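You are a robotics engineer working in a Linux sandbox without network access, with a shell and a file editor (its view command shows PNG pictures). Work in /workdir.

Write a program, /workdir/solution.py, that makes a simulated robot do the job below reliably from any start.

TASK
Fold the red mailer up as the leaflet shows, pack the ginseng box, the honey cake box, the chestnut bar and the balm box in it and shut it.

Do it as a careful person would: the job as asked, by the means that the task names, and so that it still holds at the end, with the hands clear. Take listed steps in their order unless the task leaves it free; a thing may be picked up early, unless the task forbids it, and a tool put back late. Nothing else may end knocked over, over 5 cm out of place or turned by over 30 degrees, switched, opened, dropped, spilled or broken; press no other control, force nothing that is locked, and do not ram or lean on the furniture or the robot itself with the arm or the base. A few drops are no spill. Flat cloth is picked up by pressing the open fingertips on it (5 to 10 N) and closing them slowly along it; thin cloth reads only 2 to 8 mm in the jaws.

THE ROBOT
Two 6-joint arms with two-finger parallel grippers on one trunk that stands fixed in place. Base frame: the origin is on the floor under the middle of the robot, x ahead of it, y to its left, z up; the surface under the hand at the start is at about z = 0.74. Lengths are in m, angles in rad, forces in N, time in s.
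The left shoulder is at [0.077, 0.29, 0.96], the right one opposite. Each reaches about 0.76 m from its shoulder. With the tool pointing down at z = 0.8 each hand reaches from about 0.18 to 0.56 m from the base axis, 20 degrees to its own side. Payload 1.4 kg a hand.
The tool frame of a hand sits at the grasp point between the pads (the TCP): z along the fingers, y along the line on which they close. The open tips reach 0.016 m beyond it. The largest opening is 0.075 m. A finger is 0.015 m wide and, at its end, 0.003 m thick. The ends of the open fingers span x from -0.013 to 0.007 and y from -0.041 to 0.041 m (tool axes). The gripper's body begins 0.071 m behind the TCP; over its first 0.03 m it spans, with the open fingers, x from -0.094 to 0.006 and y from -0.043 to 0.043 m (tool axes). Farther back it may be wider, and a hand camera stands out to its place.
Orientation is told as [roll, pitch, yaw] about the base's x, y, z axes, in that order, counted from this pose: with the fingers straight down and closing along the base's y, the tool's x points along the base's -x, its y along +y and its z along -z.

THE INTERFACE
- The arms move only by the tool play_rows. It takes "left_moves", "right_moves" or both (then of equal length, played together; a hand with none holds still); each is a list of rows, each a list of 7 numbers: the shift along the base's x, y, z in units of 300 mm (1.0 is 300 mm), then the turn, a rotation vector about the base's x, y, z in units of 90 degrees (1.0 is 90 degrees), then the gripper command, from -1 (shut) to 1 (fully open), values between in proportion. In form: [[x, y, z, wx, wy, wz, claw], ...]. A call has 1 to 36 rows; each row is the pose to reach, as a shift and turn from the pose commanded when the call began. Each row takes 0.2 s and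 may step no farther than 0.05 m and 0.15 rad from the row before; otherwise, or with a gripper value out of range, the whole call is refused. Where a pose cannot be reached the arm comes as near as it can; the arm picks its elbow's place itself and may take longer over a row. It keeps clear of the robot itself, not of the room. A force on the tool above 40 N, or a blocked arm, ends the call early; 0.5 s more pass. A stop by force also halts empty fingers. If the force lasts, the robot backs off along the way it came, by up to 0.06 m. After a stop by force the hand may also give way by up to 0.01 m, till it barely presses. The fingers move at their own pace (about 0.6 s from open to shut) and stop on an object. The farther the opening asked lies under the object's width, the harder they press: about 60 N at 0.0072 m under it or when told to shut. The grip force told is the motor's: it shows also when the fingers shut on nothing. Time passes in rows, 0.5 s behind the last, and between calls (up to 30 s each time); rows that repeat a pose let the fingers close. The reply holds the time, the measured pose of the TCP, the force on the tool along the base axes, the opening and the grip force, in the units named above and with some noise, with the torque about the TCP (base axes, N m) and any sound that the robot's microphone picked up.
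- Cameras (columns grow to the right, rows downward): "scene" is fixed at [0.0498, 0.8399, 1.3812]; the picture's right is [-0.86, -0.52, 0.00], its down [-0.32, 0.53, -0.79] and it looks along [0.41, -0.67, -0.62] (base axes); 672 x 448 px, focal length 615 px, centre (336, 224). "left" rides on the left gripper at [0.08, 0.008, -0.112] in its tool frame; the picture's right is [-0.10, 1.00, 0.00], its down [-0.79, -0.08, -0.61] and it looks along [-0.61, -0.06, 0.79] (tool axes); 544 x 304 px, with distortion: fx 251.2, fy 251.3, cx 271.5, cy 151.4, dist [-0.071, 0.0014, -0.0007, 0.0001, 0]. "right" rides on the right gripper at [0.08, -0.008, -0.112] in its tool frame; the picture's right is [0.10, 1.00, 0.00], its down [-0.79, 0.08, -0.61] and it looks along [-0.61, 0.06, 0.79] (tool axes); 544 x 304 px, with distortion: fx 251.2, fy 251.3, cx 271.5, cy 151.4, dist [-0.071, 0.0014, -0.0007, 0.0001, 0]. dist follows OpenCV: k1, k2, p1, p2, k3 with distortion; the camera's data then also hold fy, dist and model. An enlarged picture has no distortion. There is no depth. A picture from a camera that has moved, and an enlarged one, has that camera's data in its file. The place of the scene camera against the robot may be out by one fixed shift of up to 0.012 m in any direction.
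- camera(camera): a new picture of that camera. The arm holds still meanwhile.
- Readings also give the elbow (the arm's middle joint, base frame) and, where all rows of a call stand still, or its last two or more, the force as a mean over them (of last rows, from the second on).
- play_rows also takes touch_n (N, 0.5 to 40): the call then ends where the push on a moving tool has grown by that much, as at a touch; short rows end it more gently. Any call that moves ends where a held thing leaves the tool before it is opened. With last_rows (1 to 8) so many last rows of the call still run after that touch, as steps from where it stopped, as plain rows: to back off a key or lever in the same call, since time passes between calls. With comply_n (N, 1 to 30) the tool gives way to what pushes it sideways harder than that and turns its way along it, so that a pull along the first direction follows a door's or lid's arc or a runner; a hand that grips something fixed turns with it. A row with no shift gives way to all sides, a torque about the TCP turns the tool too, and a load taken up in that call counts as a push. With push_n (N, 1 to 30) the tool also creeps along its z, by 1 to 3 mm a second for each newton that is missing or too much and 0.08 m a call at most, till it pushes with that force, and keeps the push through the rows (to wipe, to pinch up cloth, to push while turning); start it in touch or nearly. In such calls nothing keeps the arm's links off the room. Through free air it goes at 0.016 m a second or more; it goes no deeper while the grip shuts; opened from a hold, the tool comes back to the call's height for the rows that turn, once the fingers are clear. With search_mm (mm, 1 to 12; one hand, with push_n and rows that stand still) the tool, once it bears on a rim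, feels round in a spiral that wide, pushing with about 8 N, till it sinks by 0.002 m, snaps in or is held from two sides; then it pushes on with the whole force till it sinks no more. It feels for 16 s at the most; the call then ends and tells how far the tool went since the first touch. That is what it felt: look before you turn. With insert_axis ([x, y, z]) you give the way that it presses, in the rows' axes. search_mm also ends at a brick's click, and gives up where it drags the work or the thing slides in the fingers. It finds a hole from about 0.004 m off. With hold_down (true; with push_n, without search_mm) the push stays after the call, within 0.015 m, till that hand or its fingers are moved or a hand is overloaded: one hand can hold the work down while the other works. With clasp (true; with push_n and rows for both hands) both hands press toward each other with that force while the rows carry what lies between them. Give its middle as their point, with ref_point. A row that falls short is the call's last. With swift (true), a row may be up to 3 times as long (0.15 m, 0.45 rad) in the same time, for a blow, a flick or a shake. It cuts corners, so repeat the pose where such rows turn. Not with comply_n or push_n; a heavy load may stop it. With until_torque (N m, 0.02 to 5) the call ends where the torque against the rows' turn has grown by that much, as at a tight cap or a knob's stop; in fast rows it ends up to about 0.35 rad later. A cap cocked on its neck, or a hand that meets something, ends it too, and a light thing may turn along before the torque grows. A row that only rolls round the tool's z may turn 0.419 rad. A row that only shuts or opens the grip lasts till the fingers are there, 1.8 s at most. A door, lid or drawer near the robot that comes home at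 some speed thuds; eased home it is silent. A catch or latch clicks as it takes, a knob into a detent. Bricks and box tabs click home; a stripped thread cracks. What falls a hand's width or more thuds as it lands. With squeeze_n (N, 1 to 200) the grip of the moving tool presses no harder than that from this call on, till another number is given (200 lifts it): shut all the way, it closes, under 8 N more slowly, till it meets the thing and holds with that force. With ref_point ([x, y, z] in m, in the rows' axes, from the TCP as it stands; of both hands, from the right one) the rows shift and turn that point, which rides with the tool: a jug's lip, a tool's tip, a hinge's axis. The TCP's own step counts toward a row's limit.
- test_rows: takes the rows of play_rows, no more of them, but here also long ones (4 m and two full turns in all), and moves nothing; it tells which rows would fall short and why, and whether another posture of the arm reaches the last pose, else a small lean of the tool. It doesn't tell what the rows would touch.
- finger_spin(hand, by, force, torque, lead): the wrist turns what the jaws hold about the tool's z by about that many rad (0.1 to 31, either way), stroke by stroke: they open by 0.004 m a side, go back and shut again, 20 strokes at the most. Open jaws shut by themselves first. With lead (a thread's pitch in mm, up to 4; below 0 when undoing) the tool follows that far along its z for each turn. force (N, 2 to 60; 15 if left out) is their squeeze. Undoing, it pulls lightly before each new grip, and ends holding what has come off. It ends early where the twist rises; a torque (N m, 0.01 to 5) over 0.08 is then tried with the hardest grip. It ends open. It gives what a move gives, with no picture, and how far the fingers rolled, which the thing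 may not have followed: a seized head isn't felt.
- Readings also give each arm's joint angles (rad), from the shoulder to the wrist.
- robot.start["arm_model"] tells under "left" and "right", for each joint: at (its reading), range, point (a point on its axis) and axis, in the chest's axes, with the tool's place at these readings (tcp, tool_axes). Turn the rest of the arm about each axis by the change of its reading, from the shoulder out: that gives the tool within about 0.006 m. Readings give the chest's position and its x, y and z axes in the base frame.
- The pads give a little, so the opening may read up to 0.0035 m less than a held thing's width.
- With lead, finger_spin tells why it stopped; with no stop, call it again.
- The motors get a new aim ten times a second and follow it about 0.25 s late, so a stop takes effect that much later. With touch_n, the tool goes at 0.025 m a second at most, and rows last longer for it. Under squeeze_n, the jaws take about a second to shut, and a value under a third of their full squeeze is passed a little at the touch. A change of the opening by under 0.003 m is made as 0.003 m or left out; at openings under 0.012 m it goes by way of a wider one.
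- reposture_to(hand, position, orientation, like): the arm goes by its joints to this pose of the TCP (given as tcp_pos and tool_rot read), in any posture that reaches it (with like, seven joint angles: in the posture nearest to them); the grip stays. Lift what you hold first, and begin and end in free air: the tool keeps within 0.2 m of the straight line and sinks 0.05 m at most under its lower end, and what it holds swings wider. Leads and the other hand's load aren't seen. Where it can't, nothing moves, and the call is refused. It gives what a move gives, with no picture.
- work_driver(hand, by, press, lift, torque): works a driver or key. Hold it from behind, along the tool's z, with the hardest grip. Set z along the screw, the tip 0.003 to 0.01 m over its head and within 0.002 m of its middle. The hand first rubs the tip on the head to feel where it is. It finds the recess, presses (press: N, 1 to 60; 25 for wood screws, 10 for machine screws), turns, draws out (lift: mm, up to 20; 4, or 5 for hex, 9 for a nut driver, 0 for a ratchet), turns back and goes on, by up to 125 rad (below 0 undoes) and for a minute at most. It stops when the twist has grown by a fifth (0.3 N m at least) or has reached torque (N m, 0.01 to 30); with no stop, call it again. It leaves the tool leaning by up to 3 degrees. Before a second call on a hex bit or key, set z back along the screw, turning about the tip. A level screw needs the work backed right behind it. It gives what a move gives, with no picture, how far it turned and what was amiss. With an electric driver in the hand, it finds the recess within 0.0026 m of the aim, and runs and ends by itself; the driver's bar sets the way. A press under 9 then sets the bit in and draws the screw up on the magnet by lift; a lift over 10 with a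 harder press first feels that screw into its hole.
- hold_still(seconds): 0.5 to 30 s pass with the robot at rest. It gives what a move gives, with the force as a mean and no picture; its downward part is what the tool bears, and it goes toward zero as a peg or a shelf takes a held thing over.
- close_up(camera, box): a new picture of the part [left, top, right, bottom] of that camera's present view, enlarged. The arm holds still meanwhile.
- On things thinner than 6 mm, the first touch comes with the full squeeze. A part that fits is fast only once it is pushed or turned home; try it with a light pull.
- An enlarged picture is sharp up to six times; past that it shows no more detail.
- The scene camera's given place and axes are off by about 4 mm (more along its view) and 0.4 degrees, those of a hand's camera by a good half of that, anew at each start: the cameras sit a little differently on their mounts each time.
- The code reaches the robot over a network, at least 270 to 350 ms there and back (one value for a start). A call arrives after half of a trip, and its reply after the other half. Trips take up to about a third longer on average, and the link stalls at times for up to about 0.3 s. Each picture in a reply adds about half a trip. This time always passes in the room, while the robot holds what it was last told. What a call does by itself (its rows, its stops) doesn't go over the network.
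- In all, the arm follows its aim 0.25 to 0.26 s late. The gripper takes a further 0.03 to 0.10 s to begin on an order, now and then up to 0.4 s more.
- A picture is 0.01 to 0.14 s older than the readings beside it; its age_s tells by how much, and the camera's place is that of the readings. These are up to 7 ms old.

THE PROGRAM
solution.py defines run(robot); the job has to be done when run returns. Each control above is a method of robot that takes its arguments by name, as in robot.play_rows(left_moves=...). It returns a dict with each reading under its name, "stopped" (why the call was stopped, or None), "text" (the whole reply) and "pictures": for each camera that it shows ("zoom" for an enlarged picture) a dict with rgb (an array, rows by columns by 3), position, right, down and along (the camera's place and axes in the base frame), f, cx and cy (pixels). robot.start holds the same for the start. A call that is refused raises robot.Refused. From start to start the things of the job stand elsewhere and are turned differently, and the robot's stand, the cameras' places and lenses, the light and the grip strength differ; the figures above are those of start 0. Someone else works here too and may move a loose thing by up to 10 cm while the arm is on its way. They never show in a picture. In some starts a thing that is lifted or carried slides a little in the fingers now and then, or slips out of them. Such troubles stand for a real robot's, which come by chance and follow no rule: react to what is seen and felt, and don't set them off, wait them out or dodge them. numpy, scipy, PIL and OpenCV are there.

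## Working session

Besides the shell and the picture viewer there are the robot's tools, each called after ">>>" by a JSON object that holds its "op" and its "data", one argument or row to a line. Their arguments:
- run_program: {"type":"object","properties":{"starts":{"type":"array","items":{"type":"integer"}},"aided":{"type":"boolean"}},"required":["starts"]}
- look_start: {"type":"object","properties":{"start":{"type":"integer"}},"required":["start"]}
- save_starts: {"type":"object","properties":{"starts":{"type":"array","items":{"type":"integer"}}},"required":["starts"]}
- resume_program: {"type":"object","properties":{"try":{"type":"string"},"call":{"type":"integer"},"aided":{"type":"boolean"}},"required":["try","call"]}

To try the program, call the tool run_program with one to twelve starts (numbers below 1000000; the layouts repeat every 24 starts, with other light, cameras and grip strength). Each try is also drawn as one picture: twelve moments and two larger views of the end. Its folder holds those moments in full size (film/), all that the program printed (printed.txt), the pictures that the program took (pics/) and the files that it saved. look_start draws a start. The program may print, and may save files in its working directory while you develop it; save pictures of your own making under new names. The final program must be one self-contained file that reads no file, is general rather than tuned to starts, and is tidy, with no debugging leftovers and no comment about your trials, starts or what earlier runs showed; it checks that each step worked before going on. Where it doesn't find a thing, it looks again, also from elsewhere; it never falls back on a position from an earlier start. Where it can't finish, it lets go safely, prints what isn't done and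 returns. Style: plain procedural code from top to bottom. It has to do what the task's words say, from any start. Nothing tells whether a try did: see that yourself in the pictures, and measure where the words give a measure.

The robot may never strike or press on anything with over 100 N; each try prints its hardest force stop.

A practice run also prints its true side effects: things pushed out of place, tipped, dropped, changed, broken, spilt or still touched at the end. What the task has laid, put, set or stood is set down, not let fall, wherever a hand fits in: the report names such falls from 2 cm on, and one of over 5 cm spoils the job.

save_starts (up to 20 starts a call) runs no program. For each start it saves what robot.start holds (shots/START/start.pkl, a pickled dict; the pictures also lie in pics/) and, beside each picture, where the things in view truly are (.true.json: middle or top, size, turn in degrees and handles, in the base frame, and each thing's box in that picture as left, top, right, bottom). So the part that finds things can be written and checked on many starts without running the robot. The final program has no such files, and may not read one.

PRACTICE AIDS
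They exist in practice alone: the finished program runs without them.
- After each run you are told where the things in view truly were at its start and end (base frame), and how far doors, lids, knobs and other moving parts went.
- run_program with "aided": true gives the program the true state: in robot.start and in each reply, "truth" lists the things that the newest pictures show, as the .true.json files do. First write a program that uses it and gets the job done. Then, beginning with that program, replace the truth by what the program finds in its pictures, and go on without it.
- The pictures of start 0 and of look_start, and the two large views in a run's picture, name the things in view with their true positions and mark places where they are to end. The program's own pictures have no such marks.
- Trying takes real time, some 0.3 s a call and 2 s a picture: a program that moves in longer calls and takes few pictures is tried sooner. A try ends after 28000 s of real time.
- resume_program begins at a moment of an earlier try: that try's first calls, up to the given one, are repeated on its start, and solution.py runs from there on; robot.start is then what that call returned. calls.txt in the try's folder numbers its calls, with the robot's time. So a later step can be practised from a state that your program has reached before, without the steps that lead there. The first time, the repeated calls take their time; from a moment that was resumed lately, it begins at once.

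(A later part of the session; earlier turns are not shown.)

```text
truly, at the start (base frame, m): red mailer middle [0.399, 0.034, 0.741], turned -106.0 degrees; ginseng box middle [0.438, 0.355, 0.749], turned 163.0 degrees; red mailer inside top [0.402, 0.033, 0.743], turned -106.0 degrees; honey cake box middle [0.377, 0.483, 0.749], turned 61.0 degrees; chestnut bar middle [0.383, -0.37, 0.748], turned -20.0 degrees; balm box middle [0.575, -0.296, 0.749], turned 93.0 degrees; red mailer left front ear middle [0.342, 0.19, 0.741], turned to -0.0 degrees (shut 90.0, open 0.0); red mailer right front ear middle [0.269, -0.07, 0.741], turned to -0.0 degrees (shut 90.0, open 0.0); red mailer front wall middle [0.304, 0.06, 0.741], turned to 0.0 degrees (shut 90.0, open 0.0); red mailer right wall top middle [0.352, -0.134, 0.741], turned to 0.0 degrees (shut 90.0, open 0.0); red mailer right outer wall middle [0.361, -0.101, 0.741], turned to 0.0 degrees (shut 90.0, open 0.0); red mailer right inner wall middle [0.343, -0.167, 0.741], turned to 0.0 degrees (shut 90.0, open 0.0); red mailer left outer wall middle [0.436, 0.169, 0.741], turned to 0.0 degrees (shut 90.0, open 0.0); red mailer left wall top middle [0.445, 0.203, 0.741], turned to 0.0 degrees (shut 90.0, open 0.0); red mailer left inner wall middle [0.455, 0.236, 0.741], turned to 0.0 degrees (shut 90.0, open 0.0); red mailer right back ear middle [0.456, -0.122, 0.741], turned to 0.0 degrees (shut 90.0, open 0.0)
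truly, at the end (base frame, m): red mailer left wall top middle [0.392, 0.114, 0.805], turned to 88.2 degrees (shut 90.0, open 0.0); red mailer right wall top middle [0.367, -0.095, 0.805], turned to 89.0 degrees (shut 90.0, open 0.0); red mailer left outer wall middle [0.393, 0.117, 0.773], turned to 89.6 degrees (shut 90.0, open 0.0); red mailer left inner wall middle [0.392, 0.11, 0.774], turned to 91.2 degrees (shut 90.0, open 0.0); red mailer left lid wing middle [0.392, 0.106, 0.779], turned to 90.5 degrees (shut 90.0, open 0.0); red mailer right outer wall middle [0.366, -0.098, 0.773], turned to 89.6 degrees (shut 90.0, open 0.0); red mailer right inner wall middle [0.367, -0.091, 0.774], turned to 90.3 degrees (shut 90.0, open 0.0); red mailer right lid wing middle [0.368, -0.087, 0.779], turned to 90.3 degrees (shut 90.0, open 0.0); mailer leaflet middle [0.635, 0.382, 0.873], turned -87.0 degrees; green lead middle [0.397, -0.625, 0.743]; green plug middle [0.503, -0.599, 0.746], turned -90.0 degrees; red mailer front wall middle [0.313, 0.018, 0.773], turned to 89.4 degrees (shut 90.0, open 0.0); red mailer lid middle [0.381, 0.009, 0.802], turned to 91.5 degrees (shut 90.0, open 0.0); red mailer tuck flap middle [0.316, 0.017, 0.772], turned to 88.0 degrees (shut 90.0, open 0.0); red plug middle [0.398, -0.691, 0.746], turned -90.0 degrees; green plug middle [0.503, -0.651, 0.746], turned -90.0 degrees
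truly, parts that move: red mailer left front ear turns from 90 (shut) to 0 (open) degrees: -0 at the start, -5.9 to 151.6 on the way, 89.6 at the end; red mailer right front ear turns from 90 (shut) to 0 (open) degrees: -0 at the start, -5.9 to 90 on the way, 89.6 at the end; red mailer front wall turns from 90 (shut) to 0 (open) degrees: 0 at the start, 0 to 137.7 on the way, 89.4 at the end; red mailer right wall top turns from 90 (shut) to 0 (open) degrees: 0 at the start, 0 to 89.6 on the way, 89 at the end; red mailer right outer wall turns from 90 (shut) to 0 (open) degrees: 0 at the start, 0 to 90.4 on the way, 89.6 at the end; red mailer right inner wall turns from 90 (shut) to 0 (open) degrees: 0 at the start, 0 to 108.9 on the way, 90.3 at the end; red mailer left outer wall turns from 90 (shut) to 0 (open) degrees: 0 at the start, -0.1 to 90.4 on the way, 89.6 at the end; red mailer left wall top turns from 90 (shut) to 0 (open) degrees: 0 at the start, -0.1 to 99.1 on the way, 88.2 at the end
The mailer is folded, packed and shut.

start 140: the program ran to its end; ended at 1160 s after 527 calls; force stops 0; side effects: none; picture: runs/062_start140/film.png
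truly, at the start (base frame, m): red mailer middle [0.408, 0.043, 0.741], turned -106.0 degrees; ginseng box middle [0.347, 0.351, 0.749], turned 80.0 degrees; red mailer inside top [0.412, 0.042, 0.743], turned -106.0 degrees; honey cake box middle [0.468, 0.516, 0.749], turned -122.0 degrees; chestnut bar middle [0.498, -0.319, 0.748], turned 132.0 degrees; balm box middle [0.276, -0.256, 0.749], turned -83.0 degrees; red mailer right front ear middle [0.277, -0.059, 0.741], turned to -0.0 degrees (shut 90.0, open 0.0); red mailer left front ear middle [0.353, 0.2, 0.741], turned to -0.0 degrees (shut 90.0, open 0.0); red mailer right outer wall middle [0.369, -0.091, 0.741], turned to 0.0 degrees (shut 90.0, open 0.0); red mailer left outer wall middle [0.447, 0.178, 0.741], turned to 0.0 degrees (shut 90.0, open 0.0); red mailer right wall top middle [0.359, -0.124, 0.741], turned to 0.0 degrees (shut 90.0, open 0.0); red mailer left wall top middle [0.457, 0.211, 0.741], turned to 0.0 degrees (shut 90.0, open 0.0); red mailer front wall middle [0.314, 0.071, 0.741], turned to 0.0 degrees (shut 90.0, open 0.0); red mailer right inner wall middle [0.349, -0.157, 0.741], turned to 0.0 degrees (shut 90.0, open 0.0); red mailer left inner wall middle [0.466, 0.244, 0.741], turned to 0.0 degrees (shut 90.0, open 0.0); red mailer right back ear middle [0.463, -0.113, 0.741], turned to 0.0 degrees (shut 90.0, open 0.0)
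truly, at the end (base frame, m): green lead middle [0.347, -0.525, 0.743]; red mailer left wall top middle [0.388, 0.115, 0.805], turned to 88.9 degrees (shut 90.0, open 0.0); green plug middle [0.453, -0.499, 0.746], turned -90.0 degrees; red mailer right wall top middle [0.37, -0.095, 0.805], turned to 89.7 degrees (shut 90.0, open 0.0); red mailer left outer wall middle [0.389, 0.118, 0.773], turned to 89.6 degrees (shut 90.0, open 0.0); red mailer left lid wing middle [0.387, 0.107, 0.779], turned to 89.1 degrees (shut 90.0, open 0.0); red mailer left inner wall middle [0.388, 0.111, 0.774], turned to 90.5 degrees (shut 90.0, open 0.0); red plug middle [0.348, -0.591, 0.746], turned -90.0 degrees; red mailer right outer wall middle [0.37, -0.098, 0.773], turned to 89.6 degrees (shut 90.0, open 0.0); green plug middle [0.453, -0.551, 0.746], turned -90.0 degrees; red mailer right inner wall middle [0.371, -0.091, 0.774], turned to 89.6 degrees (shut 90.0, open 0.0); red mailer right lid wing middle [0.371, -0.086, 0.779], turned to 89.9 degrees (shut 90.0, open 0.0); red lead middle [0.242, -0.617, 0.743]; red plug middle [0.348, -0.643, 0.746], turned -90.0 degrees; mailer leaflet middle [0.63, 0.479, 0.873], turned -91.0 degrees; red mailer lid middle [0.38, 0.01, 0.802], turned to 91.0 degrees (shut 90.0, open 0.0)
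truly, parts that move: red mailer right front ear turns from 90 (shut) to 0 (open) degrees: -0 at the start, -10.6 to 153.1 on the way, 89.6 at the end; red mailer left front ear turns from 90 (shut) to 0 (open) degrees: -0 at the start, -10.6 to 151.3 on the way, 89.6 at the end; red mailer right outer wall turns from 90 (shut) to 0 (open) degrees: 0 at the start, 0 to 90.4 on the way, 89.6 at the end; red mailer left outer wall turns from 90 (shut) to 0 (open) degrees: 0 at the start, -0.1 to 90.4 on the way, 89.6 at the end; red mailer right wall top turns from 90 (shut) to 0 (open) degrees: 0 at the start, -0.1 to 90.2 on the way, 89.7 at the end; red mailer left wall top turns from 90 (shut) to 0 (open) degrees: 0 at the start, -0.1 to 99.4 on the way, 88.9 at the end; red mailer front wall turns from 90 (shut) to 0 (open) degrees: 0 at the start, 0 to 140 on the way, 89.3 at the end; red mailer right inner wall turns from 90 (shut) to 0 (open) degrees: 0 at the start, 0 to 107.9 on the way, 89.6 at the end
The mailer is folded, packed and shut.

start 141: the program ran to its end; ended at 1197 s after 547 calls; force stops 0; side effects: none; picture: runs/062_start141/film.png
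truly, at the start (base frame, m): red mailer middle [0.476, -0.199, 0.741], turned -114.0 degrees; ginseng box middle [0.427, 0.235, 0.749], turned 92.0 degrees; honey cake box middle [0.43, 0.117, 0.749], turned 77.0 degrees; chestnut bar middle [0.3, -0.512, 0.748], turned -127.0 degrees; balm box middle [0.609, -0.532, 0.749], turned -45.0 degrees; red mailer right inner wall middle [0.39, -0.39, 0.741], turned to 0.0 degrees (shut 90.0, open 0.0); red mailer right wall top middle [0.404, -0.358, 0.741], turned to 0.0 degrees (shut 90.0, open 0.0); red mailer right front ear middle [0.332, -0.282, 0.741], turned to -0.0 degrees (shut 90.0, open 0.0); red mailer right outer wall middle [0.418, -0.327, 0.741], turned to 0.0 degrees (shut 90.0, open 0.0); red mailer left front ear middle [0.444, -0.036, 0.741], turned to -0.0 degrees (shut 90.0, open 0.0); red mailer right back ear middle [0.509, -0.362, 0.741], turned to 0.0 degrees (shut 90.0, open 0.0); red mailer front wall middle [0.387, -0.159, 0.741], turned to 0.0 degrees (shut 90.0, open 0.0); red mailer left outer wall middle [0.534, -0.072, 0.741], turned to 0.0 degrees (shut 90.0, open 0.0); red mailer left wall top middle [0.549, -0.04, 0.741], turned to 0.0 degrees (shut 90.0, open 0.0); red mailer left inner wall middle [0.563, -0.009, 0.741], turned to 0.0 degrees (shut 90.0, open 0.0); red mailer right lid wing middle [0.605, -0.39, 0.741], turned to 0.0 degrees (shut 90.0, open 0.0)
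truly, at the end (base frame, m): red mailer right wall top middle [0.363, -0.112, 0.805], turned to 89.8 degrees (shut 90.0, open 0.0); red mailer right outer wall middle [0.363, -0.115, 0.773], turned to 89.6 degrees (shut 90.0, open 0.0); red mailer left wall top middle [0.387, 0.097, 0.805], turned to 89.3 degrees (shut 90.0, open 0.0); red mailer right inner wall middle [0.364, -0.108, 0.774], turned to 89.6 degrees (shut 90.0, open 0.0); red mailer right lid wing middle [0.364, -0.103, 0.779], turned to 90.4 degrees (shut 90.0, open 0.0); red mailer left outer wall middle [0.388, 0.101, 0.773], turned to 89.6 degrees (shut 90.0, open 0.0); red mailer left lid wing middle [0.386, 0.09, 0.779], turned to 89.1 degrees (shut 90.0, open 0.0); red mailer left inner wall middle [0.387, 0.094, 0.774], turned to 90.1 degrees (shut 90.0, open 0.0); red mailer lid middle [0.376, -0.007, 0.802], turned to 90.9 degrees (shut 90.0, open 0.0); red mailer front wall middle [0.309, 0.001, 0.773], turned to 89.2 degrees (shut 90.0, open 0.0); red mailer tuck flap middle [0.312, 0.0, 0.772], turned to 88.7 degrees (shut 90.0, open 0.0); red mailer back wall middle [0.441, -0.015, 0.773], turned to 91.2 degrees (shut 90.0, open 0.0); mailer leaflet middle [0.691, 0.25, 0.873], turned -90.0 degrees; green lead middle [0.397, -0.725, 0.743]
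truly, parts that move: red mailer right inner wall turns from 90 (shut) to 0 (open) degrees: 0 at the start, 0 to 100.1 on the way, 89.6 at the end; red mailer right wall top turns from 90 (shut) to 0 (open) degrees: 0 at the start, -0.1 to 90.1 on the way, 89.8 at the end; red mailer right front ear turns from 90 (shut) to 0 (open) degrees: -0 at the start, -7.5 to 90.9 on the way, 89.6 at the end; red mailer right outer wall turns from 90 (shut) to 0 (open) degrees: 0 at the start, 0 to 90.4 on the way, 89.6 at the end; red mailer left front ear turns from 90 (shut) to 0 (open) degrees: -0 at the start, -7.5 to 90.4 on the way, 89.6 at the end; red mailer right back ear turns from 90 (shut) to 0 (open) degrees: 0 at the start, -26.7 to 151.5 on the way, 89.6 at the end; red mailer front wall turns from 90 (shut) to 0 (open) degrees: 0 at the start, -0.1 to 138.5 on the way, 89.2 at the end; red mailer left outer wall turns from 90 (shut) to 0 (open) degrees: 0 at the start, -0.1 to 90.4 on the way, 89.6 at the end
The mailer is folded, packed and shut.

start 143: the program ran to its end; ended at 1208 s after 545 calls; force stops 0; side effects: none; picture: runs/062_start143/film.png
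truly, at the start (base frame, m): red mailer middle [0.379, -0.133, 0.741], turned -90.0 degrees; ginseng box middle [0.355, 0.356, 0.749], turned 90.0 degrees; red mailer inside top [0.383, -0.133, 0.743], turned -90.0 degrees; honey cake box middle [0.354, 0.199, 0.749], turned -59.0 degrees; chestnut bar middle [0.264, -0.462, 0.748], turned 177.0 degrees; balm box middle [0.574, -0.396, 0.749], turned -15.0 degrees; red mailer left front ear middle [0.283, 0.002, 0.741], turned to -0.0 degrees (shut 90.0, open 0.0); red mailer right outer wall middle [0.379, -0.273, 0.741], turned to 0.0 degrees (shut 90.0, open 0.0); red mailer right front ear middle [0.283, -0.267, 0.741], turned to -0.0 degrees (shut 90.0, open 0.0); red mailer right wall top middle [0.379, -0.307, 0.741], turned to 0.0 degrees (shut 90.0, open 0.0); red mailer right inner wall middle [0.379, -0.342, 0.741], turned to 0.0 degrees (shut 90.0, open 0.0); red mailer left wall top middle [0.38, 0.042, 0.741], turned to 0.0 degrees (shut 90.0, open 0.0); red mailer left inner wall middle [0.38, 0.077, 0.741], turned to 0.0 degrees (shut 90.0, open 0.0); red mailer left outer wall middle [0.379, 0.007, 0.741], turned to 0.0 degrees (shut 90.0, open 0.0); red mailer front wall middle [0.282, -0.132, 0.741], turned to 0.0 degrees (shut 90.0, open 0.0); red mailer right back ear middle [0.476, -0.267, 0.741], turned to 0.0 degrees (shut 90.0, open 0.0)
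truly, at the end (base frame, m): red mailer left wall top middle [0.378, 0.119, 0.805], turned to 89.2 degrees (shut 90.0, open 0.0); red mailer left outer wall middle [0.378, 0.122, 0.773], turned to 89.6 degrees (shut 90.0, open 0.0); red mailer right wall top middle [0.363, -0.091, 0.805], turned to 90.0 degrees (shut 90.0, open 0.0); red mailer left inner wall middle [0.378, 0.115, 0.774], turned to 90.1 degrees (shut 90.0, open 0.0); red mailer left lid wing middle [0.378, 0.11, 0.779], turned to 89.8 degrees (shut 90.0, open 0.0); red mailer right outer wall middle [0.363, -0.095, 0.773], turned to 89.6 degrees (shut 90.0, open 0.0); red mailer right inner wall middle [0.363, -0.087, 0.773], turned to 89.4 degrees (shut 90.0, open 0.0); red mailer right lid wing middle [0.364, -0.083, 0.779], turned to 90.4 degrees (shut 90.0, open 0.0); mailer leaflet middle [0.629, 0.327, 0.873], turned -89.0 degrees; red mailer lid middle [0.371, 0.014, 0.802], turned to 91.3 degrees (shut 90.0, open 0.0); green lead middle [0.347, -0.675, 0.743]; red mailer front wall middle [0.304, 0.018, 0.773], turned to 89.4 degrees (shut 90.0, open 0.0); red mailer tuck flap middle [0.307, 0.018, 0.772], turned to 88.2 degrees (shut 90.0, open 0.0); green plug middle [0.453, -0.649, 0.746], turned -90.0 degrees; red mailer back wall middle [0.437, 0.009, 0.773], turned to 90.7 degrees (shut 90.0, open 0.0); green plug middle [0.453, -0.701, 0.746], turned -90.0 degrees
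truly, parts that move: red mailer left front ear turns from 90 (shut) to 0 (open) degrees: -0 at the start, -2.2 to 150.5 on the way, 89.6 at the end; red mailer right outer wall turns from 90 (shut) to 0 (open) degrees: 0 at the start, -0.1 to 90.4 on the way, 89.6 at the end; red mailer right front ear turns from 90 (shut) to 0 (open) degrees: -0 at the start, -2.2 to 151.7 on the way, 89.6 at the end; red mailer right wall top turns from 90 (shut) to 0 (open) degrees: 0 at the start, -0.2 to 90.6 on the way, 90 at the end; red mailer right inner wall turns from 90 (shut) to 0 (open) degrees: 0 at the start, 0 to 108.2 on the way, 89.4 at the end; red mailer left wall top turns from 90 (shut) to 0 (open) degrees: 0 at the start, -0.2 to 98.5 on the way, 89.2 at the end; red mailer left inner wall turns from 90 (shut) to 0 (open) degrees: 0 at the start, -0.3 to 103.4 on the way, 90.1 at the end; red mailer left outer wall turns from 90 (shut) to 0 (open) degrees: 0 at the start, -0.2 to 90.4 on the way, 89.6 at the end
The mailer is folded, packed and shut.
```

```bash
cd /workdir; ls runs | tail -15; ls runs/062_start136; ls runs/062_start136/pics | tail -20; cmp solution.py tmp/final.py && echo same; wc -l solution.py
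```

```text
060_start98
060_start99
061_start99
062_start120
062_start124
062_start127
062_start128
062_start129
062_start131
062_start133
062_start136
062_start139
062_start140
062_start141
062_start143
calls.txt
film
film.png
pics
printed.txt
solution.py
645_right.json
645_right.png
654_scene.json
654_scene.png
655_left.json
655_left.png
656_right.json
656_right.png
660_scene.json
660_scene.png
661_left.json
661_left.png
662_right.json
662_right.png
698_scene.json
698_scene.png
699_left.json
699_left.png
700_right.json
700_right.png
same
1701 solution.py
```

```bash
cd /workdir; for d in runs/062_*; do echo "== $d"; cat $d/printed.txt | tail -8; wc -l $d/calls.txt; done
```

```text
== runs/062_start120
The mailer is folded, packed and shut.
589 runs/062_start120/calls.txt
== runs/062_start124
The mailer is folded, packed and shut.
535 runs/062_start124/calls.txt
== runs/062_start127
The mailer is folded, packed and shut.
514 runs/062_start127/calls.txt
== runs/062_start128
The mailer is folded, packed and shut.
553 runs/062_start128/calls.txt
== runs/062_start129
The mailer is folded, packed and shut.
498 runs/062_start129/calls.txt
== runs/062_start131
The mailer is folded, packed and shut.
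549 runs/062_start131/calls.txt
== runs/062_start133
The mailer is folded, packed and shut.
544 runs/062_start133/calls.txt
== runs/062_start136
The mailer is folded, packed and shut.
659 runs/062_start136/calls.txt
== runs/062_start139
The mailer is folded, packed and shut.
498 runs/062_start139/calls.txt
== runs/062_start140
The mailer is folded, packed and shut.
527 runs/062_start140/calls.txt
== runs/062_start141
The mailer is folded, packed and shut.
547 runs/062_start141/calls.txt
== runs/062_start143
The mailer is folded, packed and shut.
545 runs/062_start143/calls.txt
```

```bash
cd /workdir; ls runs/062_start136/film; head -30 runs/062_start136/calls.txt | cut -c1-200; ls runs/062_start136/pics | wc -l; grep -n "^def " solution.py
```

```text
00_0s.png
01_84s.png
02_182s.png
03_276s.png
04_460s.png
05_665s.png
06_819s.png
07_996s.png
08_1208s.png
09_1318s.png
10_1398s.png
11_1483s.png
1 1.8 s play_rows
2 2.1 s camera
3 2.6 s camera
4 4.9 s play_rows
5 5.3 s camera
6 5.9 s camera
7 9.4 s play_rows
8 9.8 s camera
9 10.4 s camera
10 10.9 s camera
11 14.4 s play_rows
12 14.8 s camera
13 15.4 s camera
14 15.9 s camera
15 20.7 s play_rows
16 21.0 s camera
17 21.6 s camera
18 23.6 s play_rows
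19 24.0 s camera
20 24.6 s camera
21 28.6 s play_rows
22 29.0 s camera
23 29.6 s camera
24 31.9 s play_rows
25 32.2 s camera
26 32.7 s camera
27 37.2 s play_rows
28 37.6 s camera
29 38.1 s camera
30 41.4 s play_rows
286
44:def sin(degrees):
48:def cos(degrees):
52:def tan(degrees):
56:def turn(vector):
60:def yawed(degrees):
64:def rotvec(matrix):
68:def unit(vector):
74:def joint_lines(hand, position, axes):
91:def true_pose(hand, position, axes, errors=None, lines=None):
104:def motor_pose(hand, position, axes, rounds=3):
113:def room(points):
120:def wrist_roll(hand, position, axes, _=None):
125:def hull(hand, position, axes):
133:def arm_slack(hand, position, axes, _=None):
144:def slack(hand, position, axes, _=None):
153:def first_in_reach(hand, choices, waypoints):
160:def note(reply):
172:def aim_here(hand):
176:def fall_short(hand, before, metres, radians):
185:def make_rows(paths, step, swing):
205:def move(step=45, swing=0.13, rest=0, carrying=False, retries=6, **options):
256:def go(hand, *path, **options):
260:def travel(**paths):
273:def wait(seconds):
277:def jaws(hand, gap, **options):
284:def set_frame(x, y, yaw):
288:def frame():
292:def world(points):
296:def local(position):
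300:def tool(along, edge):
307:def leaning(hand, out=0, back=0, roll=0):
315:def at(point, axes, gap=None, finger=0):
321:def over(place, z, lean=0, tilt=0, gap=None):
327:def strained(hand, waypoint, force, where=TIP):
338:def by(shift, hand, gap=None):
343:def tip(hand, finger=0):
347:def lag(hand):
352:def follow(hand, waypoints, most=45, **options):
363:def touch_down(hand, newtons=3, depth=-16, finger=0):
369:def push(hand, force, rounds=2):
381:def lift_off(*hands, height=45):
392:def both_halves(outline):
417:def panel_poses(folds):
428:def outlines(folds):
436:def project(view, points):
446:def sample(image, pixels):
453:def ramp(values, zero, one):
457:def redness(rgb):
464:def rims(spacing=6):
477:def silhouette(view, eye, folds):
501:def find_edges(view, outline, reach):
518:def misfit(view, eye, poses, edges):
527:def fit(views, model, spread, reaches):
554:def as_view(camera, picture):
568:def clear_of_arms(view):
590:def picture(camera):
594:def camera_pose(view, errors=None):
603:def eye_of(pose, place=None):
610:def calibrate(views, place_doubt=(0.015, 0.015, 3)):
631:def red_within(views, place, corners):
646:def settle(views, loose, place, folds):
667:def match(views, loose):
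682:def look(*loose):
693:def from_above(view, image, height=0):
699:def stencil(polygons, yaw, reach):
708:def against_surroundings(shape, width):
714:def find_blank(views):
738:def tints(view):
745:def table_map(views, height=0.015):
763:def best_run(values, length):
770:def find_table(views):
783:def on_table(points, margin=0):
790:def rectangle(length, width):
794:def covered(points, margin=0, place=None, polygons=None):
801:def as_cells(points):
805:def spot_item(name, shares):
817:def fit_item(name, view, place, floor=TABLE):
853:def high_pictures(looks, hands=HANDS):
861:def low_pictures(looks):
872:def survey():
891:def hand_for(name):
895:def apart(one, other, period=360):
900:def distance(one, other):
905:def search_for(name):
914:def sight(name):
947:def footprint(name, place):
954:def packing_grip(hand, place):
962:def take(name, place, lean, tilt=0, spare=22):
977:def release(hand, gap, height=70):
983:def parking_plan(name, free):
1008:def set_aside(name, free):
1030:def clear_place(place, margin, nearest=0, folds=None):
1038:def way_to(goal):
1046:def choose_places():
1055:def free_space(areas):
1063:def make_room():
1075:def slide_blank(way):
1102:def lay_straight():
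1115:def press_on(hand, spot, axes, newtons=20, approach=50):
1121:def has_card(hand):
1125:def front_edge(angle, along, axes, level, gap=0, ahead=0):
1132:def loosen_front(newtons, back):
1149:def prise_up_front(newtons, back):
1177:def raise_front():
1208:def raise_back(most):
1229:def raise_walls():
1248:def front_grip(hand, z, gap=None):
1252:def pinch_front(hand, place=None):
1267:def hold_front(hand, place=None):
1273:def let_go_front(hand):
1278:def tuck_ears(hand):
1309:def fold_ears():
1321:def raised(hand, angle, radius=110, behind=6):
1327:def crease_side(hand):
1348:def lid_at(z):
1353:def right_back_wall(hand):
1368:def clear_wing(hand):
1376:def stand_side(hand):
1388:def roll_side(hand):
1411:def press_tabs(hand, clicks):
1429:def fold_sides():
1453:def stand_by(hand):
1458:def is_inside(name, hand):
1467:def put_in(name, hand, place, highest):
1492:def pack(name):
1508:def pack_all():
1516:def fold_wing(hand, most):
1542:def bend_flap(hand):
1562:def on_panel(name, u, v, lid, flap, off=0):
1568:def shut_lid():
1633:def fold_wings(most=153):
1645:def shut():
1663:def get_ready():
1671:def withdraw():
1679:def start(robot):
1691:def run(robot):
```

View /workdir/runs/062_start136/film.png

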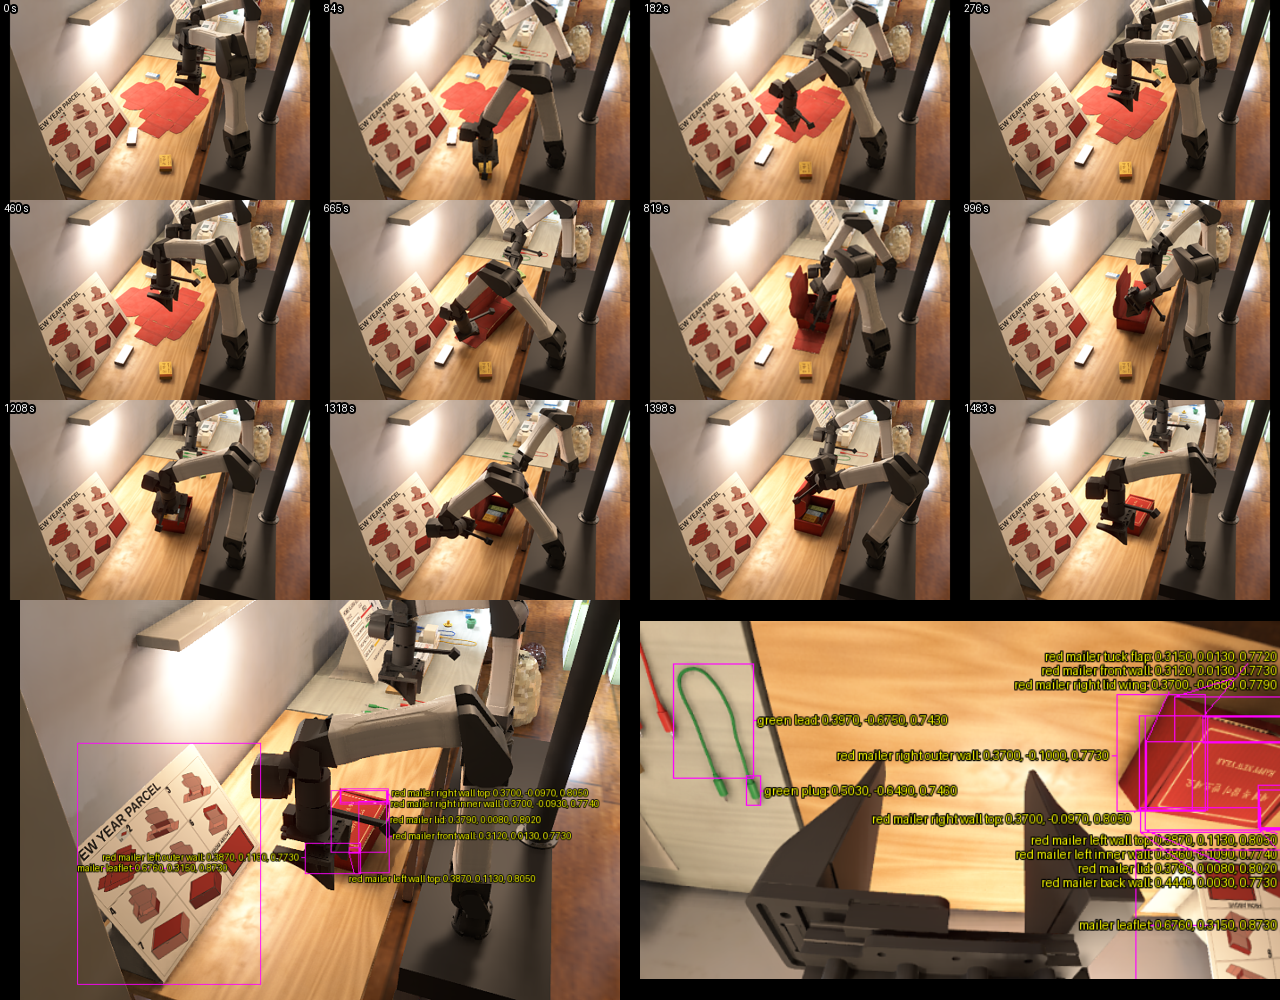

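```bash
cd /workdir; sed -n 1,420p solution.py
```

```text
"""Folds a red mailer from its flat blank, packs four small boxes into it and shuts it.

The blank also serves as the pattern on which the arms and the cameras are calibrated. Card springs back, so each
crease is bent past the angle at which it is to stay. Between the steps, a model of the mailer is fitted to new pictures.
"""
import re

import numpy as np
import cv2
from scipy.linalg import block_diag
from scipy.spatial.transform import Rotation

HANDS = ('left', 'right')
OTHER = {'left': 'right', 'right': 'left'}
SIDE = {'left': -1, 'right': 1}       # sign of u on each hand's side of the mailer
DOWN = np.diag([-1., 1., -1.])        # tool axes at roll = pitch = yaw = 0
UP = np.array([0., 0., 1.])
TABLE = 0.74
TIP = 0.016                           # fingertips beyond the TCP
PALM = -0.071                         # the gripper's body, behind it


class S:
    """What is known about the robot and the mailer at present."""
    robot = reply = None
    read, sent = {}, {}                       # (position, axes) by the motors: as measured and as commanded
    pos, rot, force, gap = {}, {}, {}, {}     # measured, with the arms' errors taken out
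    aim = {}                                  # commanded (position, axes, opening), likewise
    errors = {'left': np.zeros(18), 'right': np.zeros(18), 'scene': np.zeros(6)}
    doubt = None                              # root of the errors' covariance
    pressing = {}                             # for a hand that keeps up a push: its pose at rest and its aim
    origin, axes = np.zeros(3), np.eye(3)     # the mailer's frame
    folds = {}                                # the angles of its panels, in degrees
    table = easel = None                      # the table's near, far, right and left edges; the easel's near right corner
    items = {}                                # the places (x, y, yaw) of the things that lie on the table
    places = {}                               # where the mailer is to be for each part of the job
    clicks = 0                                # how many were heard


class Failed(Exception):
    """A step that could not be brought to an end."""


def sin(degrees):
    return np.sin(np.radians(degrees))


def cos(degrees):
    return np.cos(np.radians(degrees))


def tan(degrees):
    return np.tan(np.radians(degrees))


def turn(vector):
    return cv2.Rodrigues(np.asarray(vector, float))[0]


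def yawed(degrees):
    return turn([0, 0, np.radians(degrees)])


def rotvec(matrix):
    return Rotation.from_matrix(matrix).as_rotvec()


def unit(vector):
    return np.asarray(vector, float) / np.linalg.norm(vector)


# ---------------------------------------------------------------- the arms

def joint_lines(hand, position, axes):
    """A point on each joint's axis and its direction, from the shoulder out, for a pose of the tool."""
    foot, wrist = np.array([0.06, -0.3 * SIDE[hand], 0.96]), position - axes @ (0.0439, 0, 0.1663)
    ahead = unit((wrist - foot) * (1, 1, 0))
    across = np.array([-ahead[1], ahead[0], 0])
    link = unit(axes[:, 2] - across * (across @ axes[:, 2]))
    shoulder, pitch = foot + 0.02 * ahead, wrist - 0.074 * link
    span = np.linalg.norm(pitch - shoulder)
    rise = np.arccos(min(1, (0.264 ** 2 + span ** 2 - 0.2522 ** 2) / (2 * 0.264 * span)))
    elbow = shoulder + turn(-rise * across) @ (pitch - shoulder) * 0.264 / span
    return [(foot, UP), (shoulder, across), (elbow, across), (pitch, across), (wrist, np.cross(link, across)), (wrist, axes[:, 2])]


MIDDLE = {hand: np.array([0.35, -0.15 * SIDE[hand], 0.85]) for hand in HANDS}
MIDDLE_LINES = {hand: joint_lines(hand, MIDDLE[hand], DOWN) for hand in HANDS}


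def true_pose(hand, position, axes, errors=None, lines=None):
    """Where the tool is when the motors read a pose. The errors are the joints' offsets, a turn and a shift of the arm."""
    errors, middle = S.errors[hand] if errors is None else errors, MIDDLE[hand]
    lines = lines or joint_lines(hand, position, axes)
    for i in reversed(range(6)):
        (pivot, axis), (middle_pivot, middle_axis) = lines[i], MIDDLE_LINES[hand][i]
        spin = turn(axis * errors[i])
        position, axes = pivot + spin @ (position - pivot), spin @ axes
        middle = middle_pivot + turn(middle_axis * errors[i]) @ (middle - middle_pivot)
    spin = turn(errors[6:9])
    return MIDDLE[hand] + errors[9:12] + spin @ (position - middle), spin @ axes


def motor_pose(hand, position, axes, rounds=3):
    """What the motors have to read for the tool to be in a pose."""
    guess = position, axes
    for _ in range(rounds):
        reached = true_pose(hand, *guess)
        guess = guess[0] + position - reached[0], guess[1] @ reached[1].T @ axes
    return guess[0], turn(rotvec(guess[1]))


def room(points):
    """How far points are from the wall and from the easel, which leans back."""
    x, y, z = np.moveaxis(points, -1, 0)
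    ahead, aside = (S.easel[0] + 0.6 * (z - TABLE) - x) * 0.85, S.easel[1] - y
    return np.minimum(S.table[1] - x, np.hypot(ahead.clip(0), aside.clip(0)) + np.maximum(ahead, aside).clip(None, 0))


def wrist_roll(hand, position, axes, _=None):
    hinge = joint_lines(hand, position, axes)[4][1]
    return np.degrees(np.arctan2(axes[:, 1] @ hinge, -axes[:, 0] @ hinge))


def hull(hand, position, axes):
    """The middles and radii (mm) of spheres that enclose a hand and its wrist."""
    spheres = np.array([(0, -38, 12, 4), (0, 38, 12, 4), (-85, -35, -65, 12), (-85, 35, -65, 12), (0, -35, -80, 12),
                        (0, 35, -80, 12), (85, 0, -118, 30), (-44, 0, -166, 66)])
    pitch = joint_lines(hand, position, axes)[3][0]
    return np.vstack([position + spheres[:, :3] @ axes.T / 1000, pitch]), np.append(spheres[:, 3], 66)


def arm_slack(hand, position, axes, _=None):
    """By how many degrees or mm a pose keeps off the arm's limits and the robot's trunk."""
    reading = motor_pose(hand, position, axes, 1)
    (foot, _), (shoulder, across), (elbow, _), (pitch, _), (wrist, _), _ = joint_lines(hand, *reading)
    forearm, link, (points, radii) = pitch - elbow, wrist - pitch, hull(hand, *reading)
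    bend = np.degrees(np.arctan2(np.cross(forearm, link) @ across, forearm @ link)) - 14
    gaps = [np.linalg.norm((points - (0.161, 9, 0.876)).clip(0), axis=1), np.linalg.norm((points - foot).clip((-9, -9, 0)), axis=1) - 0.055]
    return min(88 - abs(bend), 118 - abs(wrist_roll(hand, *reading)), 505 - np.linalg.norm(pitch - shoulder) * 1000,
               (np.multiply(gaps, 1000) - radii).min())


def slack(hand, position, axes, _=None):
    """As arm_slack, but also off the furniture and the folded mailer."""
    points, radii = hull(hand, position, axes)
    gaps = [room(points) * 1000]
    for middle, half in (((0, 0, 0), (112, 70, 66)), ((0, 70, 160), (155, 12, 95))) if 'back' in S.folds else ():
        gaps.append(np.linalg.norm((np.abs(local(points) - middle) - half).clip(0), axis=1))
    return min(arm_slack(hand, position, axes), (gaps - radii).min())


def first_in_reach(hand, choices, waypoints):
    """The first choice for which the arm easily reaches all of waypoints(choice), or else the best."""
    return max(choices, key=lambda choice: min(5, *[arm_slack(hand, *waypoint) for waypoint in waypoints(choice)]))


# ---------------------------------------------------------------- moving

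def note(reply):
    S.reply = reply
    S.clicks += sum(line.count('click') for line in reply.get('text', '').splitlines() if 'heard' in line)
    for hand in HANDS:
        if hand + '_tcp_pos' in reply:
            S.read[hand] = np.array(reply[hand + '_tcp_pos']), Rotation.from_euler('xyz', reply[hand + '_tool_rot']).as_matrix() @ DOWN
            S.pos[hand], S.rot[hand] = true_pose(hand, *S.read[hand])
            S.force[hand] = np.array(reply[hand + '_ft_force'])
            S.gap[hand] = reply[hand + '_opening'] * 1000
    return reply


def aim_here(hand):
    S.sent[hand], S.aim[hand] = S.read[hand], (S.pos[hand], S.rot[hand], S.aim[hand][2])


def fall_short(hand, before, metres, radians):
    """Takes a hand's commanded pose back along its last step, by as much as that step fell short."""
    position, axes = S.sent[hand]
    shift, spin = before[0] - position, rotvec(before[1] @ axes.T)
    shift, spin = (way * min(1, short / (np.linalg.norm(way) + 1e-9)) for way, short in ((shift, metres), (spin, radians)))
    S.sent[hand] = position + shift, turn(spin) @ axes
    S.aim[hand] = (*true_pose(hand, *S.sent[hand]), S.aim[hand][2])


def make_rows(paths, step, swing):
    """Cuts the hands' waypoints into equally many short steps; a wide roll goes through the middle of the wrist's range."""
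    rows = {hand: [S.aim[hand]] for hand in paths}
    for i in range(max(map(len, paths.values()))):
        legs, count = {}, 1
        for hand, path in paths.items():
            start = rows[hand][-1]
            goal = [a if b is None else b for a, b in zip(start, path[min(i, len(path) - 1)])]
            roll = wrist_roll(hand, *goal) - wrist_roll(hand, *start)
            roll *= abs(roll) > 100
            shift, spin = goal[0] - start[0], rotvec(goal[1] @ yawed(-roll) @ start[1].T)
            legs[hand] = start, shift, spin, roll, goal[2] - start[2]
            angle = max(np.linalg.norm(spin + np.radians(roll) * pose[1][:, 2]) for pose in (start, goal))
            count = max(count, int(np.ceil(max(np.linalg.norm(shift) * 1000 / step, angle / swing))))
        for hand, (start, shift, spin, roll, widen) in legs.items():
            for s in np.arange(1, count + 1) / count:
                rows[hand].append((start[0] + shift * s, turn(spin * s) @ start[1] @ yawed(roll * s), start[2] + widen * s))
    return {hand: poses[1:] for hand, poses in rows.items()}


def move(step=45, swing=0.13, rest=0, carrying=False, retries=6, **options):
    """Plays the waypoints given as left=[...] and right=[...]; False if the hands did not get to their end.

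    It goes on past a row that falls a little short, and after a stop that only tells of card leaving the jaws
    or of a jolt to the hand that stands still.
    """
    rows = make_rows({hand: options.pop(hand) for hand in HANDS if hand in options}, step, swing)
    rows = {hand: poses + poses[-1:] * rest for hand, poses in rows.items()}
    orders = {hand: [(*motor_pose(hand, p, axes), gap) for p, axes, gap in poses] for hand, poses in rows.items()}
    done, total = 0, len(next(iter(rows.values())))
    while done < total:
        count = min(36, total - done)
        for hand, poses in orders.items():
            turns = [np.linalg.norm(rotvec(axes @ S.sent[hand][1].T)) for _, axes, _ in poses[done:done + count]]
            count = next((i for i, angle in enumerate(turns) if angle > 2.9), count)
        moves = {hand + '_moves': [[*((p - S.sent[hand][0]) / 0.3).tolist(),
                                    *(rotvec(axes @ S.sent[hand][1].T) / (np.pi / 2)).tolist(),
                                    float(np.clip(gap / 37.5 - 1, -1, 1))]
                                   for p, axes, gap in poses[done:done + count]] for hand, poses in orders.items()}
        reply, began = note(S.robot.play_rows(**moves, **options)), dict(S.sent)
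        stop = reply['stopped'] or ''
        short = re.findall(r'(left|right) hand out of reach.*?row (\d+)(?:.*?short by ([\d.]+) m and ([\d.]+) rad)?', reply['text'])
        played = min([count] + [int(row) for row in re.findall(r'in row (\d+)', stop) or [row for _, row, _, _ in short]])
        done += played
        for hand, poses in rows.items():
            S.aim[hand], S.sent[hand] = poses[done - 1], orders[hand][done - 1][:2]
            S.pressing.pop(hand, None)
        if stop:
            for hand in HANDS:
                aim_here(hand)
            pressing, S.pressing = S.pressing, {}
            if pressing:
                move(**{hand: [aim] for hand, (_, aim) in pressing.items()}, step=10)
            S.pressing = pressing
            if 'left the tool' in stop:
                go_on = not carrying
            else:
                go_on = 'changed by as much' not in stop and not any(hand + ' hand' in stop for hand in rows)
        elif short:
            for hand, _, metres, radians in short:
                fall_short(hand, orders[hand][done - 2] if played > 1 else began[hand], float(metres or 1), float(radians or 1))
            go_on = max(float(metres or 1) for _, _, metres, _ in short) < 0.015
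        else:
            continue
        if not go_on or not retries:
            return False
        remaining = {hand: poses[done - bool(stop):] for hand, poses in rows.items()}
        return (done == total and not stop) or move(step, swing, 0, carrying, retries - 1, **remaining, **options)
    return True


def go(hand, *path, **options):
    return move(**{hand: list(path)}, **options)


def travel(**paths):
    """Moves hands through free air, where they have to arrive."""
    for _ in range(3):
        if not move(**paths, rest=1):
            raise Failed('the way of a hand was blocked')
        astray = [hand for hand in paths if np.linalg.norm(lag(hand)) > 5.5 or np.linalg.norm(rotvec(S.aim[hand][1] @ S.rot[hand].T)) > 0.06]
        if not astray or 'out of reach' in S.reply['text']:
            return
        paths = {hand: [S.aim[hand]] for hand in astray}
        for hand in astray:
            aim_here(hand)


def wait(seconds):
    note(S.robot.hold_still(seconds=seconds))


def jaws(hand, gap, **options):
    return go(hand, (None, None, gap), **options)


# ---------------------------------------------------------------- the mailer's frame
# Millimetres from the middle of the base: u to the right, v toward the lid, z up from the table.

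def set_frame(x, y, yaw):
    S.origin, S.axes = np.array([x, y, TABLE]), yawed(yaw)


def frame():
    return np.array([*S.origin[:2], np.degrees(np.arctan2(S.axes[1, 0], S.axes[0, 0]))])


def world(points):
    return S.origin + np.asarray(points, float) @ S.axes.T / 1000


def local(position):
    return (position - S.origin) @ S.axes * 1000


def tool(along, edge):
    """Tool axes with the fingers along one direction and their straight edge toward another."""
    z = unit(along)
    x = unit(np.asarray(edge, float) - z * (z @ edge))
    return S.axes @ np.stack([x, np.cross(z, x), z], 1)


def leaning(hand, out=0, back=0, roll=0):
    """Tool axes that lean toward the hand's own side and toward the robot, by degrees.

    At roll 0 the fingers' straight edge faces the robot and the jaws shut along u; at 90 it faces the hand's own side.
    """
    return tool((-SIDE[hand] * tan(out), tan(back), -1), (SIDE[hand] * sin(roll), -cos(roll), 0))


def at(point, axes, gap=None, finger=0):
    """The waypoint that has the middle between the fingertips (or, with finger = +-1, one of them) at a point."""
    aside = finger * gap / 2000 if finger else 0
    return world(point) - TIP * axes[:, 2] - aside * axes[:, 1], axes, gap


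def over(place, z, lean=0, tilt=0, gap=None):
    """The waypoint with the fingertips at a height over a place (x, y, yaw), the straight edge and the lean toward its yaw."""
    axes = yawed(place[2] - 180) @ turn((np.radians(tilt), 0, 0)) @ turn((0, -np.radians(lean), 0)) @ DOWN
    return np.array([*place[:2], TABLE + z / 1000]) - TIP * axes[:, 2], axes, gap


def strained(hand, waypoint, force, where=TIP):
    """The aim that makes the soft wrist exert a force (N, mailer's axes) while it stands at a waypoint."""
    position, axes, gap = waypoint
    force, end = S.axes @ force, position + where * axes[:, 2]
    lines = joint_lines(hand, position, axes)
    for (pivot, axis), stiffness in ((lines[4], 15), (lines[3], 14)):
        spin = turn(axis * (axis @ np.cross(end - pivot, force)) / stiffness)
        position, axes = pivot + spin @ (position - pivot), spin @ axes
    return position + force / 2200, axes, gap


def by(shift, hand, gap=None):
    """The waypoint that lies a shift away from the hand's present aim."""
    return S.aim[hand][0] + S.axes @ np.asarray(shift, float) / 1000, None, gap


def tip(hand, finger=0):
    return local(S.pos[hand] + S.rot[hand] @ (0, finger * S.gap[hand] / 2000, TIP))


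def lag(hand):
    """How far the fingertips stay behind their aim."""
    return local(S.aim[hand][0] + TIP * S.aim[hand][1][:, 2]) - tip(hand)


def follow(hand, waypoints, most=45, **options):
    """Takes the fingertips through waypoints against a load, aiming beyond each by what the soft wrist gives way."""
    beyond = lag(hand) * (1, 1, 0)
    for position, axes, gap in waypoints:
        if not go(hand, (position + S.axes @ beyond / 1000, axes, gap), **options):
            return False
        beyond = lag(hand) * (1, 1, 0)
        beyond *= min(1, most / (np.linalg.norm(beyond) + 1e-9))
    return True


def touch_down(hand, newtons=3, depth=-16, finger=0):
    """Lowers the hand till it touches; gives the height of the fingertips there."""
    go(hand, by((0, 0, depth - tip(hand, finger)[2]), hand), step=5, touch_n=newtons)
    return tip(hand, finger)[2]


def push(hand, force, rounds=2):
    """Presses on what the hand touches (N, mailer's axes), and keeps pressing till the hand is moved."""
    at_rest, asked = (S.pos[hand], S.rot[hand], None), np.array(force, float)
    for _ in range(rounds):
        go(hand, strained(hand, at_rest, asked), step=10, rest=1)
        missing = force + S.axes.T @ S.force[hand]
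        if np.linalg.norm(missing) < 4:
            break
        asked += 0.8 * missing
    S.pressing[hand] = at_rest, S.aim[hand]


def lift_off(*hands, height=45):
    """Ends a press without dragging what was pressed, and rises."""
    paths = {}
    for hand in hands:
        position, axes = S.pos[hand], S.rot[hand]
        paths[hand] = [(position + (0, 0, up / 1000), axes, None) for up in (2, 5, height)]
    move(**paths)


# ---------------------------------------------------------------- the mailer's shape

def both_halves(outline):
    return outline + [(-u, v) for u, v in outline[::-1]]


# name: (parent, a point of its crease, the way in which it leaves the crease, outline), all on the flat blank
PANELS = {
    'base': (None, None, None, both_halves([(108.3, -66.5), (108.3, 66.5)])),
    'front': ('base', (0, -66.5), (0, -1), both_halves([(0.1, -119), (6.5, -121), (10, -124.5), (12, -129.8), (105.5, -129.8), (105.5, -66.5)])),
    'back': ('base', (0, 66.5), (0, 1), both_halves([(105.5, 66.5), (105.5, 129.5)])),
    'lid': ('back', (0, 129.5), (0, 1), both_halves([(99.3, 129.5), (99.3, 259)])),
    'flap': ('lid', (0, 259), (0, 1), both_halves([(93.5, 259), (93.5, 297), (91.5, 304), (88, 309.5), (81, 314), (74, 315.8)])),
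}
for side, s in SIDE.items():
    ear = [(105, 70.3), (165, 70.3), (168.7, 74), (168.7, 112), (144.5, 124.8), (105, 127.5)]
    for name, parent, crease, outline in (
            ('front ear', 'front', 105, [(u, -v) for u, v in ear]),
            ('back ear', 'back', 105, ear),
            ('wing', 'lid', 97.5, [(97.5, 132), (109, 134), (116, 137.7), (123, 143.4), (135.5, 157.7), (149.3, 181),
                                   (152.4, 188.4), (152.4, 233.3), (97.5, 254)]),
            ('outer', 'base', 108.3, [(108.3, -68.3), (171.3, -68.3), (171.3, 68.3), (108.3, 68.3)]),
            ('top', side + ' outer', 171.3, [(171.3, -66), (178.1, -64), (178.1, 64), (171.3, 66)]),
            ('inner', side + ' top', 178.1, [(178.1, -64), (241, -61), (241, 61), (178.1, 64)])):
        PANELS[f'{side} {name}'] = parent, (s * crease, 0), (s, 0), [(s * u, v) for u, v in outline]


def panel_poses(folds):
    """The turn and shift that take each panel from the flat blank to its place, for fold angles in degrees."""
    poses = {'base': (np.eye(3), np.zeros(3))}
    for name, (parent, crease, way, _) in PANELS.items():
```

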